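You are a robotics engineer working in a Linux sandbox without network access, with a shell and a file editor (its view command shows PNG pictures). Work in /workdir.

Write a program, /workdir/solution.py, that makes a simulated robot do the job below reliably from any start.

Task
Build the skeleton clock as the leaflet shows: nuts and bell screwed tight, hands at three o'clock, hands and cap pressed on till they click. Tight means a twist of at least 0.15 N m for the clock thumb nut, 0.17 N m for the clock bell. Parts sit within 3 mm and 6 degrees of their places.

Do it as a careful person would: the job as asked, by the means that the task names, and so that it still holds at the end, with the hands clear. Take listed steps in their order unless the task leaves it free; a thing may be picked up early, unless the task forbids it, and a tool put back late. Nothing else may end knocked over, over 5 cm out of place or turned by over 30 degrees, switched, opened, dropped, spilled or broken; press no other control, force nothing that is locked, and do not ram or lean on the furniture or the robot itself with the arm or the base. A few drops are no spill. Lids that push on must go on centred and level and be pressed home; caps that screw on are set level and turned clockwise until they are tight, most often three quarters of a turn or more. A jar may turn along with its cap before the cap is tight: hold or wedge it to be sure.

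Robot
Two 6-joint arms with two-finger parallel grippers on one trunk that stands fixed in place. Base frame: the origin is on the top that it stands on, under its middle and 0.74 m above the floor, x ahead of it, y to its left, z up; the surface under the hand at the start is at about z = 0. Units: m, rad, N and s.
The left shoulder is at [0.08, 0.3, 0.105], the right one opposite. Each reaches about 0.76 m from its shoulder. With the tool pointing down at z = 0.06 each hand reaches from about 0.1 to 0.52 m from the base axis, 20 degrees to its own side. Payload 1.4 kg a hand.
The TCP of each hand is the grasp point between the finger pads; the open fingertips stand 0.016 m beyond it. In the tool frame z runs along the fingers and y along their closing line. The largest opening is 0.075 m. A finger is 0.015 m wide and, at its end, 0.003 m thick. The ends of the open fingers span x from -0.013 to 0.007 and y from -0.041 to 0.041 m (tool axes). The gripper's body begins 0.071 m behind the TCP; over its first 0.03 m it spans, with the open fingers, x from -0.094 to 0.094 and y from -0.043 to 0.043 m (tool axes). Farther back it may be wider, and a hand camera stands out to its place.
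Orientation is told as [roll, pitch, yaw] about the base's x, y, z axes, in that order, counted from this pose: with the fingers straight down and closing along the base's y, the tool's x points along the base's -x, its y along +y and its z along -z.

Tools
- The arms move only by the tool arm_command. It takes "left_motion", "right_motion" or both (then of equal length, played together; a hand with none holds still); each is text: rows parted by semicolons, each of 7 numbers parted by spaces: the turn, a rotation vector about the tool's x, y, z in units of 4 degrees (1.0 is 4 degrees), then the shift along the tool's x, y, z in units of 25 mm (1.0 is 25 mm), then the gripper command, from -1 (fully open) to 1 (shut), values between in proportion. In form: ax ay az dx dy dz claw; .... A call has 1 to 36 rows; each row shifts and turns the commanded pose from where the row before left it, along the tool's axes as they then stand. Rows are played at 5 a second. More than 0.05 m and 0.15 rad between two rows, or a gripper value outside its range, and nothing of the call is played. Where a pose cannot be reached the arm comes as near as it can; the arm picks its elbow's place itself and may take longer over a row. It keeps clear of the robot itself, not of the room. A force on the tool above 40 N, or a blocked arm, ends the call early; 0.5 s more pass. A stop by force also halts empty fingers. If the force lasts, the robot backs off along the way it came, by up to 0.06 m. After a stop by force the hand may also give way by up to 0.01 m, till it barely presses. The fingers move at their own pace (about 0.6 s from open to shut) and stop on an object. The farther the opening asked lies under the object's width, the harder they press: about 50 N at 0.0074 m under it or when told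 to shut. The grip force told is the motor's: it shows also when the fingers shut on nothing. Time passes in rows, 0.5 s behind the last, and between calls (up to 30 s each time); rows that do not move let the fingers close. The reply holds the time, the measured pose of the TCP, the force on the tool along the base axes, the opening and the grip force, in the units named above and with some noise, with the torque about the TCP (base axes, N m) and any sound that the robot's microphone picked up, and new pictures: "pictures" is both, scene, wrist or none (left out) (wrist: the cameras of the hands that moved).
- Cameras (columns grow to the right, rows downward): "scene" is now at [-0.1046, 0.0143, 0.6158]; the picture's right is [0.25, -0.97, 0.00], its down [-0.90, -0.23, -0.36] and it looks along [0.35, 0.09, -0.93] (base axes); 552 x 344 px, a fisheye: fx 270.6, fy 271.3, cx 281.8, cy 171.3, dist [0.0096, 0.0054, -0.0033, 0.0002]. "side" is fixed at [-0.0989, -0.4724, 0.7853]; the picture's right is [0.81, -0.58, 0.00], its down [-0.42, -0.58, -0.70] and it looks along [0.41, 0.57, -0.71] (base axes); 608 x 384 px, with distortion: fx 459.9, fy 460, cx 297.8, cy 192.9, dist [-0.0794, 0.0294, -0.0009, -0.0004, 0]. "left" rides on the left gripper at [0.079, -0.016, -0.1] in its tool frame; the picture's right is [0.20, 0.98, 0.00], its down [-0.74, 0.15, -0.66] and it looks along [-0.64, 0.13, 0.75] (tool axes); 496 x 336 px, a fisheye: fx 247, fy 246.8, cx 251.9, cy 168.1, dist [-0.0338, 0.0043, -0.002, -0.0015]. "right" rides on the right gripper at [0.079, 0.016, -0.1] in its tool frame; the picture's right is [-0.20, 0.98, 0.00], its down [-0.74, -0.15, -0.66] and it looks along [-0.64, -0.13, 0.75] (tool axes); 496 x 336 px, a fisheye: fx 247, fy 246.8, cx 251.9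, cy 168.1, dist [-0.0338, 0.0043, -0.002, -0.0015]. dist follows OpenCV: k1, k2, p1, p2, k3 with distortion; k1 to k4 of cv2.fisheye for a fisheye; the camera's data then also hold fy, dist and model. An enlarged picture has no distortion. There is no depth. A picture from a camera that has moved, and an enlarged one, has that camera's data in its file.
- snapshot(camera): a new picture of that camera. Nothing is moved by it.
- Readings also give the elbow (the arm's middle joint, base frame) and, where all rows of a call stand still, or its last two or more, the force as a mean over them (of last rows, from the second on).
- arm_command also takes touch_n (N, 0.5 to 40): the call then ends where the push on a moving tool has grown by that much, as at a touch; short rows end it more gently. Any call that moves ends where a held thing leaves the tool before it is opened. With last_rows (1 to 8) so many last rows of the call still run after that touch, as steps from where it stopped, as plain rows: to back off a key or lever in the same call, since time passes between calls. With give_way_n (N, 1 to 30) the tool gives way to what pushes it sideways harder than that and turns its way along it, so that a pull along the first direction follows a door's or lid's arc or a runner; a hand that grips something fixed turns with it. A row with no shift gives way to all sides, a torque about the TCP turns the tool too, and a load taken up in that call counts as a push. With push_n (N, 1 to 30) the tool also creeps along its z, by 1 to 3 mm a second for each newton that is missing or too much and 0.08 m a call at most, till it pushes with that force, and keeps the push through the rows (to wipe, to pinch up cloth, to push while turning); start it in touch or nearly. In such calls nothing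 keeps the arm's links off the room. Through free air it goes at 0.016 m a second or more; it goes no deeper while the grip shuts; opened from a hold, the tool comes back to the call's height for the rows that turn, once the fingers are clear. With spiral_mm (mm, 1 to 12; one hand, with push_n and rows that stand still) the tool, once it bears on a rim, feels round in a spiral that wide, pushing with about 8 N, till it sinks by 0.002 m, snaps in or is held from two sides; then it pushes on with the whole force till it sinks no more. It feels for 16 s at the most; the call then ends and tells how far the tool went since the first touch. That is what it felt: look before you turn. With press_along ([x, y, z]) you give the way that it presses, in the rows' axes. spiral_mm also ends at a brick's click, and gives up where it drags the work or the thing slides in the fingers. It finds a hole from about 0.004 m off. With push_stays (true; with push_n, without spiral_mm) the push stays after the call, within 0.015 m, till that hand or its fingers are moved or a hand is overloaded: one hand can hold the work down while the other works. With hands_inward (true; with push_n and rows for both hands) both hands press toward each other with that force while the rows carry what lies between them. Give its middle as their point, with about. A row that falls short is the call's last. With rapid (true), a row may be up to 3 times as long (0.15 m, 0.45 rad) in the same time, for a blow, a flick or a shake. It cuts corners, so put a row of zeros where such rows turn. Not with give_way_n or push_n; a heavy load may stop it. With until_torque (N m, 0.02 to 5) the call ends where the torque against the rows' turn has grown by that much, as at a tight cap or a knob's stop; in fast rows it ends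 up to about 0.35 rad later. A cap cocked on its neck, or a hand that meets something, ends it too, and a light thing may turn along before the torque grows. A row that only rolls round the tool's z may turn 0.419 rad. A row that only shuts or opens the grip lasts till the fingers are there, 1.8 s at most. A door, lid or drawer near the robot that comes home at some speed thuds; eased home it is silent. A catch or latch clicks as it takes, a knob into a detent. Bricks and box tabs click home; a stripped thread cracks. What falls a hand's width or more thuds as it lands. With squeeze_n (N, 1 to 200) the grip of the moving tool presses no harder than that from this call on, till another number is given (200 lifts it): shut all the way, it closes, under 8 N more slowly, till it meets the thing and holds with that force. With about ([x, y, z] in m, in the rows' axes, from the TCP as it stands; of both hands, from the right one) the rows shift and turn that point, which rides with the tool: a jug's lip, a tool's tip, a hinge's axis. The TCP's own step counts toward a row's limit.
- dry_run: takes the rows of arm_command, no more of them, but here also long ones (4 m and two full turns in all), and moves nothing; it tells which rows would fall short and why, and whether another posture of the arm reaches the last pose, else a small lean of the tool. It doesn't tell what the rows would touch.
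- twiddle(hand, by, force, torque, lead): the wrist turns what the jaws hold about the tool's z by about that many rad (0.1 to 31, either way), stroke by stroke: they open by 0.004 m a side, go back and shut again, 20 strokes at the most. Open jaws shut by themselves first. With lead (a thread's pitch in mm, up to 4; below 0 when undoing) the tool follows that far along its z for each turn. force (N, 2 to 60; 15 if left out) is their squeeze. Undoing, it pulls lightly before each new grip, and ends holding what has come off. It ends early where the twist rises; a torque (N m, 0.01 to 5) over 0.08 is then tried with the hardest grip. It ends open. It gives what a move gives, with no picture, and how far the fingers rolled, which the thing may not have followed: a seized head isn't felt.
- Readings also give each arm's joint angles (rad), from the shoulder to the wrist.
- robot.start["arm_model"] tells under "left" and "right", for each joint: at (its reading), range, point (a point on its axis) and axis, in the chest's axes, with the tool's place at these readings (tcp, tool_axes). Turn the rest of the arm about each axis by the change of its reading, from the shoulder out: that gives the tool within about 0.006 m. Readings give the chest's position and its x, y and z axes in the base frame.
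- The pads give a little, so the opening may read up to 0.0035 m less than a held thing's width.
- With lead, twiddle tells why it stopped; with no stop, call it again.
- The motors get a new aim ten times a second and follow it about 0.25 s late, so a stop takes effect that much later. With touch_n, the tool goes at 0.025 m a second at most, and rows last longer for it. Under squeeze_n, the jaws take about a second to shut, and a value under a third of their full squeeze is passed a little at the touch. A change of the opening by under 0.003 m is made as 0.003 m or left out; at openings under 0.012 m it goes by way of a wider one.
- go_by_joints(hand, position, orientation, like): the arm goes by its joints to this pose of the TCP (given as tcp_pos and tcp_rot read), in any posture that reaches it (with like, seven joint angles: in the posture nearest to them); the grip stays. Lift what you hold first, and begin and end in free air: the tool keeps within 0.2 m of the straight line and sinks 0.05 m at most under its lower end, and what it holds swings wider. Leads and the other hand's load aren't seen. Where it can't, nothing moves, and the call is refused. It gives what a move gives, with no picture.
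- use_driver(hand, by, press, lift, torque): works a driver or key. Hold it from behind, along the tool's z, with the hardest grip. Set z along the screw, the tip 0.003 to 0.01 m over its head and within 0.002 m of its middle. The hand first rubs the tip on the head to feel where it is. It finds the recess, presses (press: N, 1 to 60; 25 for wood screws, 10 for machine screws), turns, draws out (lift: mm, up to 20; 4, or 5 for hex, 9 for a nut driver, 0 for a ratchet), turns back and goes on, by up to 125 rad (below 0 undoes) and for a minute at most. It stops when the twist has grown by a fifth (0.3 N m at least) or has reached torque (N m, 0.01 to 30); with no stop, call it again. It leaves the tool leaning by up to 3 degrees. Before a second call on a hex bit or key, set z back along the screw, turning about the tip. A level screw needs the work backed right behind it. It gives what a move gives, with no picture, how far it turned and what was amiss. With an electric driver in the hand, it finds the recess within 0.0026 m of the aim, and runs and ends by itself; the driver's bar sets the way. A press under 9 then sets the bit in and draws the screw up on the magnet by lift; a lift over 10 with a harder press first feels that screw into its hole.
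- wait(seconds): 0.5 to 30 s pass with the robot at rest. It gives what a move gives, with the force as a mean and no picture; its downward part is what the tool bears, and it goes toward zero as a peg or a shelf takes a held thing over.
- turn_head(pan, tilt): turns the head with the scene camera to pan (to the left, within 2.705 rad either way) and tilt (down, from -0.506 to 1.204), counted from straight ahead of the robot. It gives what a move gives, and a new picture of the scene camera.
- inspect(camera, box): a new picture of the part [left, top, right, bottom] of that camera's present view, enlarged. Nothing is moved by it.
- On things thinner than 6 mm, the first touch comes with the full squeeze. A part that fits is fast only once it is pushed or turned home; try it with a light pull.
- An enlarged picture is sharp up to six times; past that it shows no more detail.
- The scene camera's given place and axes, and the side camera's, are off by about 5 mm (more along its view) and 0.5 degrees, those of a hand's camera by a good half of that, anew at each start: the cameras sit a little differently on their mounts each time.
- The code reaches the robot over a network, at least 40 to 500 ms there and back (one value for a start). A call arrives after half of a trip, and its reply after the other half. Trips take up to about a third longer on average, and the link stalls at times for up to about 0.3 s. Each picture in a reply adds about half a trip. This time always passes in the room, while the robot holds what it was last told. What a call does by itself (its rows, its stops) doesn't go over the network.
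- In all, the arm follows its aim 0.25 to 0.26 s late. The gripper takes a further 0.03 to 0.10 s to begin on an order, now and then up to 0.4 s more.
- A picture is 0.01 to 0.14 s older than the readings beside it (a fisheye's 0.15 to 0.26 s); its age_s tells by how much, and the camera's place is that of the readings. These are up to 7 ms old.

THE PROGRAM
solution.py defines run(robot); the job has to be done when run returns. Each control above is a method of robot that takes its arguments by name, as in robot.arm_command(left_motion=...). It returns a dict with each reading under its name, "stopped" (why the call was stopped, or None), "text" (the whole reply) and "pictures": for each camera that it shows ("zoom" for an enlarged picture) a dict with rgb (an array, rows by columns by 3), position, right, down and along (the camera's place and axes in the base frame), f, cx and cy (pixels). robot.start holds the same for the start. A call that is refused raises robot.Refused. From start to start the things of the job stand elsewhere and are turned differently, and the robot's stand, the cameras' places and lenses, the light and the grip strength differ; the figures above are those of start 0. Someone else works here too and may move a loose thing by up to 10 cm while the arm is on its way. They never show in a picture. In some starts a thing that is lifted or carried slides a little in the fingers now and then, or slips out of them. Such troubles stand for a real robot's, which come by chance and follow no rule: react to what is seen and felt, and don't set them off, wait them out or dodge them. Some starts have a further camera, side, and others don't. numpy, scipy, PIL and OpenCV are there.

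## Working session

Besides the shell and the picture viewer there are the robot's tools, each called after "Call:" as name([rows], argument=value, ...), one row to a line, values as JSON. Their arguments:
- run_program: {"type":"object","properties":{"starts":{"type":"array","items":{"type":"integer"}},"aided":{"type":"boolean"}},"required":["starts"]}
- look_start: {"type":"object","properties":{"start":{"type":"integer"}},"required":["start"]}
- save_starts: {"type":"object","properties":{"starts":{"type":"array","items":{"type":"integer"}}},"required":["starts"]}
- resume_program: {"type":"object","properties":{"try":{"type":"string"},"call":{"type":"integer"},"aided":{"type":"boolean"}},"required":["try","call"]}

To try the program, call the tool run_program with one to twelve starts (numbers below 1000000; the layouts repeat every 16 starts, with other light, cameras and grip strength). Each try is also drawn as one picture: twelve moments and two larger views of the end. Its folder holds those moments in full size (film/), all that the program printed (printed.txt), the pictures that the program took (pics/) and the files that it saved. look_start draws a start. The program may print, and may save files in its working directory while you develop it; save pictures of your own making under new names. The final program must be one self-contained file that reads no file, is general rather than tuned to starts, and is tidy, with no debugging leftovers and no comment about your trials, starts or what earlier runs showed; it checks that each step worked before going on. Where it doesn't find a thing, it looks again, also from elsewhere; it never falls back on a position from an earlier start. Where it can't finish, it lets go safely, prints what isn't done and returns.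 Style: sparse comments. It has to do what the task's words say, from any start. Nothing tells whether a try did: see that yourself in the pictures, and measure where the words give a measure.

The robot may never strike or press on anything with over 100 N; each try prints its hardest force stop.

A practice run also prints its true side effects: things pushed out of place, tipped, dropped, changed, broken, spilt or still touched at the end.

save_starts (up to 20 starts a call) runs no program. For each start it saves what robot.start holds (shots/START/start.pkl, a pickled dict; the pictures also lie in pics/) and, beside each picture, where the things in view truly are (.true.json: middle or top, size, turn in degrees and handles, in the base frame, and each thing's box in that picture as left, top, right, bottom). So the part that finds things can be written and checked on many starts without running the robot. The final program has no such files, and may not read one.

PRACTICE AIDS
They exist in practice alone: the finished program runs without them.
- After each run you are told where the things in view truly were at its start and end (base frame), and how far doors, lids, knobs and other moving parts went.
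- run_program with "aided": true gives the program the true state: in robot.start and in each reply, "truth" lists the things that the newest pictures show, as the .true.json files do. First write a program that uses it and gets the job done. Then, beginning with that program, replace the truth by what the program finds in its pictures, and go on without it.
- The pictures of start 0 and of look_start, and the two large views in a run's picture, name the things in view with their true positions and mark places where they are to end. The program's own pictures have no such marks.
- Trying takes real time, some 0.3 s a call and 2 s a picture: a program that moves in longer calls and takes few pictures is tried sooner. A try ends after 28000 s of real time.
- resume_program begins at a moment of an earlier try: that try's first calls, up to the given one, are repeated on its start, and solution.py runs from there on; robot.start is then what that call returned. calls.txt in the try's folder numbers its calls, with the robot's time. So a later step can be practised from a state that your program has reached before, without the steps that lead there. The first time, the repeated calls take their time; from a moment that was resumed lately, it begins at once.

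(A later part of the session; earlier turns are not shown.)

View /workdir/v/a.png

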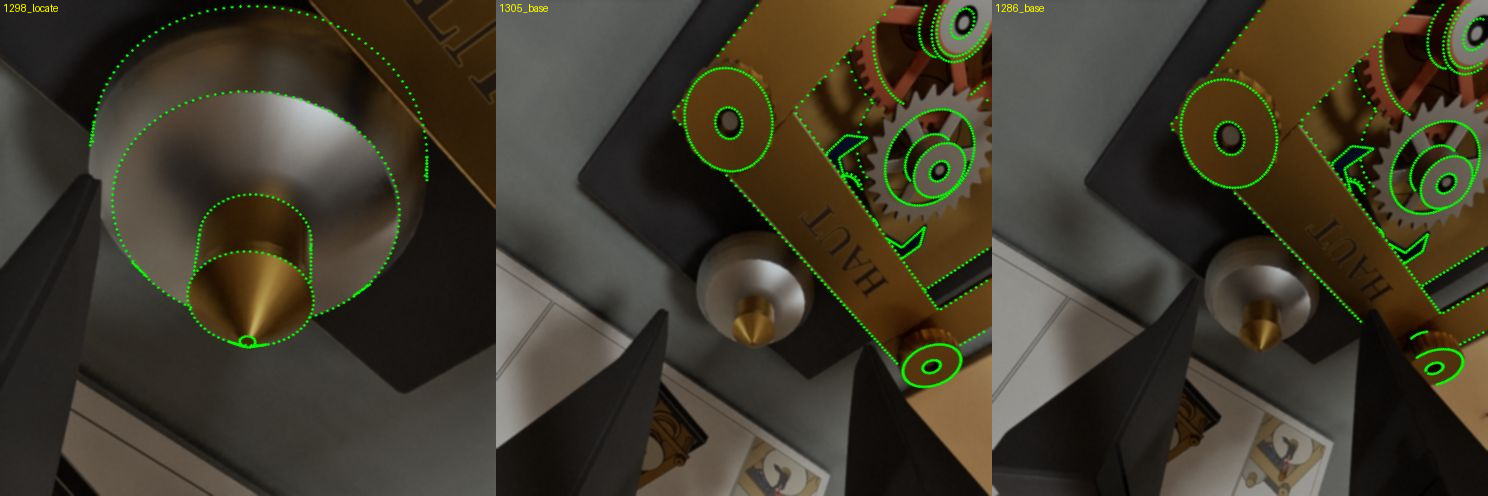

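```bash
cd /workdir; awk '/checkpoint 14/{f=1} /checkpoint 15/{f=0} f' runs/043_start75/out.txt | cut -c1-150 | tail -8; echo; awk '/checkpoint 09/{f=1} /checkpoint 10/{f=0} f' runs/043_start73/out.txt | grep -v "_base\|_hold" | cut -c1-170 | head -48
```

```text
   1387_locate bell 0.78/336 [0.7 2.7 -0.1 -0.0 0.1 0.0] tilt0
   1391 turned z 45.4 tip [426.1 134.6 68.5] lag [0.0 0.0 0.0] F [7.4 -2.2 3.1] M [-0.02 -0.06 -0.39] gap 15.2 stopped in row 3 (left hand): the torqu
   EVENT 1394 None stopped in row 11 (left hand): the force on the tool passed its limit at 40 N (t [412. 137.  88.]
   STOP (75, 130, None) -2.3 q [0.37 0.53 1.29 1.3  1.64 0.99] elbow 57.0 tip [414. 142.  70.] goal [0.37 0.54 1.3  1.22 1.63 0.93] least 57 [[0.204, 
Trying again: stopped in row 11 (left hand): the force on the tool passed its limit at 40 N (the readings are from after the stop); the commanded pose
   1395_base  0.62/759 [-0.7 1.3 1.0 0.1 0.5 -0.7] tilt1
   1396_seated bell 0.75/341 [0.5 0.5 -3.0 0.1 -0.5 0.0] tilt0
NOT FAST

== checkpoint 09 661 t=1392 cpu=217
plan front plate [391. -44.  14.] 0.78 tilt 0 merit 0.44
pick left front plate [391. -44.  14.] tilt 0 waist 0 lean 0.25 merit 0.83
   0664_locate front  0.78/672 [0.6 -1.4 2.0 -0.2 0.1 -0.1] tilt0
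   0667_locate front  0.81/658 [-1.4 -1.7 -0.0 -0.1 0.0 -0.2] tilt0
   0670_locate front  0.81/646 [-0.2 -0.0 -0.0 -0.0 -0.0 0.1] tilt0
   672 shut tip [391.0 -47.6 14.1] lag [-0.7 -1.4 0.9] F [-8.3 8.3 0.2] M [-0.10 -0.30 -0.03] gap 23.8 
   miss [-3.03  0.23 51.83] [0.91 0.71 0.45]
   miss [-0.36  0.99 47.98] [ 0.03 -0.22  0.03]
   miss [ 0.59 -0.09 46.27] [0.02 0.05 0.21]
   miss [ 0.19  0.14 46.73] [ 0.04 -0.24 -0.38]
   miss [ 0.4  -0.03 35.65] [-0.24  0.13 -0.24]
   685 entered 8.0 tip [304.2 129.0 104.5] lag [-2.1 1.5 -0.1] F [0.0 -0.7 -0.2] M [0.12 0.13 0.02] gap 23.8 
   miss [ 0.67 -0.01 20.71] [-0.23  0.14 -0.26]
   miss [-0.61 -0.49 14.66] [-0.18  0.24  0.  ]
   miss [-0.55 -0.54 14.55] [-0.19  0.27  0.01]
   miss [-0.19 -0.33 14.49] [ 0.22 -0.03  0.33]
   miss [-0.07 -0.22  6.63] [ 0.12 -0.03  0.23]
   695 entered 6.2 tip [303.6 128.0 75.7] lag [-0.4 2.2 -0.2] F [1.3 -0.4 -0.3] M [0.02 0.19 -0.01] gap 23.8 
   miss [-0.21 -0.12  6.61] [ 0.11 -0.07  0.25]
   miss [-0.34  0.65  1.57] [1.68 0.2  0.15]
   699 entered -0.4 tip [302.9 128.2 70.4] lag [1.1 -0.4 0.2] F [-4.0 3.1 4.0] M [0.03 -0.02 -0.03] gap 23.8 stopped in row 3 (left hand): the force 
   miss [-0.46  0.72  5.34] [1.68 0.24 0.13]
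   miss [-0.55  1.    7.12] [ 0.96 -0.01  0.19]
   miss [-0.38  0.89  4.25] [ 0.11  0.07 -0.06]
   miss [-0.34  0.82  4.23] [ 0.08  0.13 -0.11]
   miss [-0.22 -0.5   5.19] [-0.41  0.   -0.07]
   miss [-0.37  0.07  1.52] [-1.3   0.22 -0.08]
   713 entered -0.0 tip [302.8 127.6 69.7] lag [0.7 2.5 3.8] F [-3.7 3.9 9.1] M [-0.30 -0.19 -0.12] gap 23.8 
   miss [ 1.   -0.38  1.71] [-1.21  0.05  0.04]
Trying again: the front plate has slipped from the fingers.
   TRUE 718 front plate [305 129  72] tilt 1 yaw -90.0
overlook 0.36 [345.3 149.   15.6] -179.23
   0723_plate front  0.41/719 [6.8 16.3 10.4 -0.0 -1.8 -1.2] tilt2
overlook 0.28 [451.8  -3.8  11.2] 90.84
   0728_plate front  0.29/736 [-2.6 -3.8 -5.7 0.4 1.5 -1.4] tilt2
Searching for the front plate.
   no go: there is no clear way
   no go: there is no clear way
   no go: there is no clear way
overlook 0.21 [220.8 554.6  11.9] 55.31
   0774_plate front  0.16/706 [13.5 8.2 -0.5 -1.2 -1.0 3.1] tilt2
overlook 0.23 [225.8 559.4  10.9] 55.52
   0781_plate front  0.18/704 [2.4 12.7 9.4 -2.8 0.5 -0.5] tilt3
overlook 0.24 [221.7 553.8  11.3] 55.54
   0786_plate front  0.18/687 [0.7 8.2 11.4 -0.6 -2.2 3.4] tilt2
overlook 0.22 [210.4 538.7  14.9] 55.46
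   0793_plate front  0.16/711 [11.5 7.8 0.2 -2.0 1.1 2.8] tilt2
```

```bash
cd /workdir; for s in 74 75; do awk '/checkpoint 09/{f=1} /checkpoint 10/{f=0} f' runs/043_start$s/out.txt | grep -v "_base\|_hold\|_locate" | cut -c1-140 | sed 's/   miss/m/' | awk '/^m/{printf "%s", $0; next} {print "\n" $0}' | sed 's/  */ /g' | cut -c1-420 | grep -v '^$' | head -42; done
```

```text
== checkpoint 09 512 t=1011 cpu=137
plan front plate [371. 49. 15.] 0.85 tilt 0 merit 0.53
pick left front plate [371. 49. 15.] tilt 0 waist 0 lean 0.10 merit 0.96
 522 shut tip [369.8 46.1 13.1] lag [-1.3 -5.1 3.3] F [1.4 -1.2 2.3] M [0.16 0.16 0.02] gap 23.8 
m [ 0.25 0.13 53.62] [-0.02 0.05 0.65]m [-1.48 0.08 47.92] [-0.15 -0.52 -0.02]m [ 0.19 0.97 46.14] [ 0.31 0.13 -0.09]m [-0.41 -0.37 46.55] [-0.09 -0.17 0.09]m [-0.35 0.06 34.77] [0.09 0.38 0.05]
 535 entered 8.7 tip [301.0 227.0 102.5] lag [-1.2 1.0 0.6] F [-2.5 0.4 -2.6] M [0.07 0.03 0.07] gap 23.8 
m [ 0.69 0.32 20.06] [-0.12 0.13 0.01]m [ 0.16 0.47 15.88] [-0.06 0.18 -0.02]m [0.66 0.05 5.69] [-0.16 -0.28 0.02]
 541 entered 6.8 tip [302.0 225.8 73.3] lag [-1.0 -0.3 1.0] F [0.1 0.4 -0.3] M [0.08 0.09 -0.01] gap 23.8 
m [0.58 0.04 5.58] [-0.17 -0.24 0.05]m [-0.18 -0.41 5.01] [-0.11 -0.09 -0.11]m [-0.77 -0.22 1.35] [-1.42 -0.05 -0.09]
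 548 entered 0.2 tip [300.8 226.2 68.9] lag [0.0 -0.7 0.0] F [-0.4 0.6 0.5] M [0.02 0.01 -0.01] gap 23.8 stopped in row 2 (left hand): the
m [-0.72 -0.2 5.49] [-1.36 0.18 -0.15]m [-0.65 -0.85 6.02] [-0.92 0.34 -0.1 ]m [-0.63 -0.78 6.32] [ 0.08 0.05 -0.19]m [-0.67 -0.71 4.9 ] [ 0.11 0.13 -0.15]m [-0.6 -0.63 4.78] [ 0.11 0.18 -0.13]m [-0.75 -0.49 4.05] [ 0.03 -0.07 -0.09]m [ 0.97 -0.13 4.7 ] [ 0. -0.15 0.16]m [ 0.9 -0.06 4.86] [-0.01 -0.14 0.19]m [ 0.78 -0.03 4.94] [ 0.02 -0.16 0.22]m [-0.78 0.82 2.63] [-0.02 -0.06 0.14]
 569 entered 0.3 tip [300.9 227.3 70.3] lag [-0.1 -0.8 -0.1] F [-0.2 -0.6 5.9] M [0.00 0.07 0.00] gap 23.8 stopped in row 3 (left hand): t
m [-0.74 0.8 5.63] [0.04 0.07 0.15]m [0.5 0.19 6.46] [-0.03 -0.02 0.12]m [-0.83 0.7 2.69] [ 0.06 -0.13 0.12]
 576 entered 0.1 tip [300.7 226.8 70.3] lag [-0.2 -0.8 0.2] F [-3.6 0.7 6.4] M [0.02 -0.03 0.00] gap 23.8 stopped in row 3 (left hand): th
m [-0.72 0.38 5.94] [0.04 0.12 0.1 ]m [-0.1 0.16 6.91] [0.02 0.06 0.08]m [-0.89 0.5 1.3 ] [ 1.45 -0.12 0.04]
 583 entered 0.1 tip [300.5 226.4 68.9] lag [-0.2 -0.5 -0.2] F [1.0 -1.3 5.2] M [0.03 0.24 0.04] gap 23.8 stopped in row 3 (left hand): th
m [-0.78 0.51 4.88] [1.47 0.04 0.02]m [-0.5 0.13 5.93] [0.07 0.08 0.39]m [-0.72 0.21 1.26] [ 1.38 -0.07 0.13]
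 590 entered 0.3 tip [300.8 226.8 68.8] lag [-0.1 -0.6 -0.3] F [-1.6 -2.0 4.8] M [0.13 0.26 0.04] gap 23.8 stopped in row 3 (left hand): t
m [-0.73 0.24 4.75] [1.4 0.01 0.15]m [-0.04 -0.15 5.45] [0.12 0.23 0.51]m [ 0.04 -0.12 5.99] [0.07 0.13 0.52]m [-0.44 0.18 5.36] [-0.05 -0.26 -0.47]m [-0.59 0.43 1.3 ] [-1.52 -0.13 -0.38]
 601 entered 0.0 tip [300.9 226.8 69.0] lag [-0.2 -0.4 -0.0] F [-0.7 -0.8 2.5] M [-0.01 -0.11 0.00] gap 23.8 stopped in row 3 (left hand):
Trying again: the front plate does not go onto its pin.
put [190. 515. 4.] tilt 6 lean 0.19 merit 0.83
 606 set down tip [183.6 505.4 14.2] lag [0.0 -0.0 -0.0] F [2.3 5.0 3.2] M [-0.22 0.03 0.00] gap 23.8 stopped in row 2 (left hand): the fo
 TRUE 607 front plate [171 511 15] tilt 7 yaw 59.0
overlook 0.27 [232.1 568.8 12. ] 53.05
 0613_plate front 0.20/654 [-4.3 11.8 9.0 -4.4 0.1 5.8] tilt4
overlook 0.23 [197.2 566.3 12. ] 54.11
 0618_plate front 0.23/663 [-4.4 12.5 0.5 -1.5 -2.6 5.2] tilt3
overlook 0.30 [417.3 153.1 9.4] 89.55
 0623_plate front 0.36/729 [-5.5 17.3 3.2 1.2 1.9 -0.3] tilt2
plan front plate [184. 505. 17.] 1.0 tilt 4 merit 0.63
pick left front plate [184. 505. 17.] tilt 4 waist 0 lean 0.18 merit 1.00
 633 shut tip [185.5 504.7 12.3] lag [-0.5 -1.5 0.1] F [-0.2 4.3 1.5] M [-0.26 -0.03 -0.02] gap 23.8 
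m [-2.6 -1.42 52.63] [-0.37 0.96 0.62]m [-0.32 1.31 48.04] [ 0.74 -0.25 -0.57]m [ 0.99 -0.42 46.09] [0.07 0.07 0.25]m [ 1.31 0.65 45.64] [-0.11 -0.24 0.13]m [-0.5 0.67 47.36] [ 0.1 -0.02 -0.04]m [ 0.53 -0.19 45.5 ] [ 0.13 0.25 -0.06]m [ 0.66 -0.06 35.01] [ 0.01 0.26 -0.1 ]
 650 entered 8.7 tip [302.0 226.7 100.5] lag [-0.6 0.6 -0.8] F [2.1 -1.4 -0.2] M [0.09 0.09 0.08] gap 23.8 
m [-0.51 0.46 19.2 ] [-0.14 0.03 -0.15]m [ 0.45 0.01 17.39] [-0.17 -0.22 -0.15]m [-0.06 -0.26 5.11] [-0.15 -0.39 -0.09]
 656 entered 7.2 tip [301.6 225.1 70.6] lag [0.2 0.8 -0.1] F [-0.2 0.7 -0.1] M [0.06 0.06 -0.02] gap 23.8 
m [-0.03 -0.22 5.11] [-0.18 -0.31 -0.09]m [-0.77 0.08 1.32] [-1.51 -0.11 -0.12]
 660 entered 0.1 tip [300.7 225.8 66.6] lag [-0.3 -0.8 0.0] F [-2.0 0.4 7.3] M [0.06 0.19 0.01] gap 23.8 stopped in row 3 (left hand): the
m [-0.88 0.02 4.78] [-1.41 0.1 -0.12]m [-0.74 -0.78 7.66] [-0.42 0.17 -0.13]m [-0.74 -0.77 6.54] [-0.41 0.23 -0.12]m [-0.87 -0.65 4.04] [-0.04 0.14 -0.07]m [-0.87 -0.63 3.94] [-0.04 0.13 -0.05]m [-0.75 -0.63 3.94] [-0.03 0.15 -0.07]m [ 0.47 -0.8 4.94] [-0.04 -0.03 -0.05]m [ 0.66 -0.53 5.14] [-0. -0.04 0.01]m [ 0.72 -0.46 5.36] [-0.07 -0.12 0.02]m [ 0.65 -0.42 5.39] [-0.03 -0.13 0.03]m [-0.89 0.37 2.66] [-0.09 -0.09 0
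 683 entered 0.1 tip [300.9 226.8 67.8] lag [-0.1 -0.8 -0.1] F [-4.2 0.9 5.0] M [-0.06 -0.32 -0.02] gap 23.8 stopped in row 3 (left hand):
m [-0.78 0.36 6.1 ] [0.03 0.18 0.02]m [-0.69 0.33 5.95] [0.03 0.21 0.03]m [-0.82 0.37 5.4 ] [0.02 0.21 0.06]m [-0.74 0.78 5.09] [-0.02 0.16 0.14]m [-0.46 0.07 4.6 ] [-0.12 0.05 0.03]m [-0.84 0.24 2.67] [-0.07 -0.04 -0.01]
== checkpoint 09 601 t=1053 cpu=128
plan front plate [380. -48. 15.] 0.86 tilt 0 merit 0.66
pick left front plate [380. -48. 15.] tilt 0 waist 0 lean 0.18 merit 0.92
 613 shut tip [377.3 -52.0 17.8] lag [0.6 2.1 1.9] F [-3.8 4.3 0.8] M [-0.06 0.09 -0.04] gap 0.0 
overlook 0.89 [381.1 -47.4 14.7] 6.85
 0621_plate front 0.84/727 [-0.0 -0.0 1.7 -0.2 0.1 0.1] tilt0
Trying again: the fingers missed the front plate.
plan front plate [381. -47. 15.] 0.84 tilt 0 merit 0.0
overlook 0.90 [380.9 -47.4 15. ] 6.82
 0626_plate front 0.84/724 [0.3 0.0 1.3 -0.3 -0.0 0.2] tilt0
Trying again: there is no way to take the front plate.
plan front plate [381. -47. 15.] 0.84 tilt 0 merit 0.66
pick left front plate [381. -47. 15.] tilt 0 waist 0 lean 0.18 merit 0.89
 640 shut tip [378.5 -50.0 12.4] lag [-1.5 0.7 0.6] F [1.6 -0.7 2.0] M [-0.03 0.21 0.00] gap 23.8 
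m [-0.04 1.3 52.26] [1.24 0.95 0.27]m [-3.09 0.97 48.39] [-0.1 -0.44 -0.27]m [ 0.4 -0.39 45.68] [0.08 0.16 0.06]m [ 0.78 -0.95 35.37] [-0.08 0.01 0.11]
 651 entered 8.5 tip [295.7 130.4 102.5] lag [-2.4 2.2 -1.1] F [1.9 -1.9 -0.6] M [0.11 0.05 0.05] gap 23.8 
m [ 0.96 -0.46 21.56] [-0.26 -0.17 0.13]m [ 0.63 -0.18 16.17] [-0.27 -0.09 0.07]m [ 0.03 0.3 13.71] [-0.02 0.2 0.09]m [0.15 0.13 5.25] [-0.2 0.09 0.01]
 659 entered 7.5 tip [295.1 131.0 72.4] lag [-2.3 0.8 -0.4] F [-0.2 -0.2 -0.5] M [0.06 0.07 0.02] gap 23.8 
m [0.09 0.22 5.21] [-0.22 0.07 0.02]m [-0.61 0.8 -0.21] [-0.2 -0.15 -0.09]
 662 entered 2.8 tip [293.6 131.1 66.8] lag [-0.3 0.2 0.0] F [4.0 -1.2 5.2] M [-0.03 -0.12 0.03] gap 23.8 stopped in row 4 (left hand): th
 TRUE 663 front plate [304 131 71] tilt 0 yaw -90.0
 0666_seated front 0.85/647 [-1.1 0.6 -0.7 0.0 -0.0 -0.1] tilt0
```

```bash
cd /workdir && wc -l src/*.py
```

```text
   102 src/a_geometry.py
   126 src/b_shapes.py
   218 src/c_parts.py
   183 src/d_vision.py
   125 src/d_vision2.py
   294 src/e_arm.py
   311 src/f_bench.py
   299 src/g_hands.py
   281 src/h_build.py
  1939 total
```

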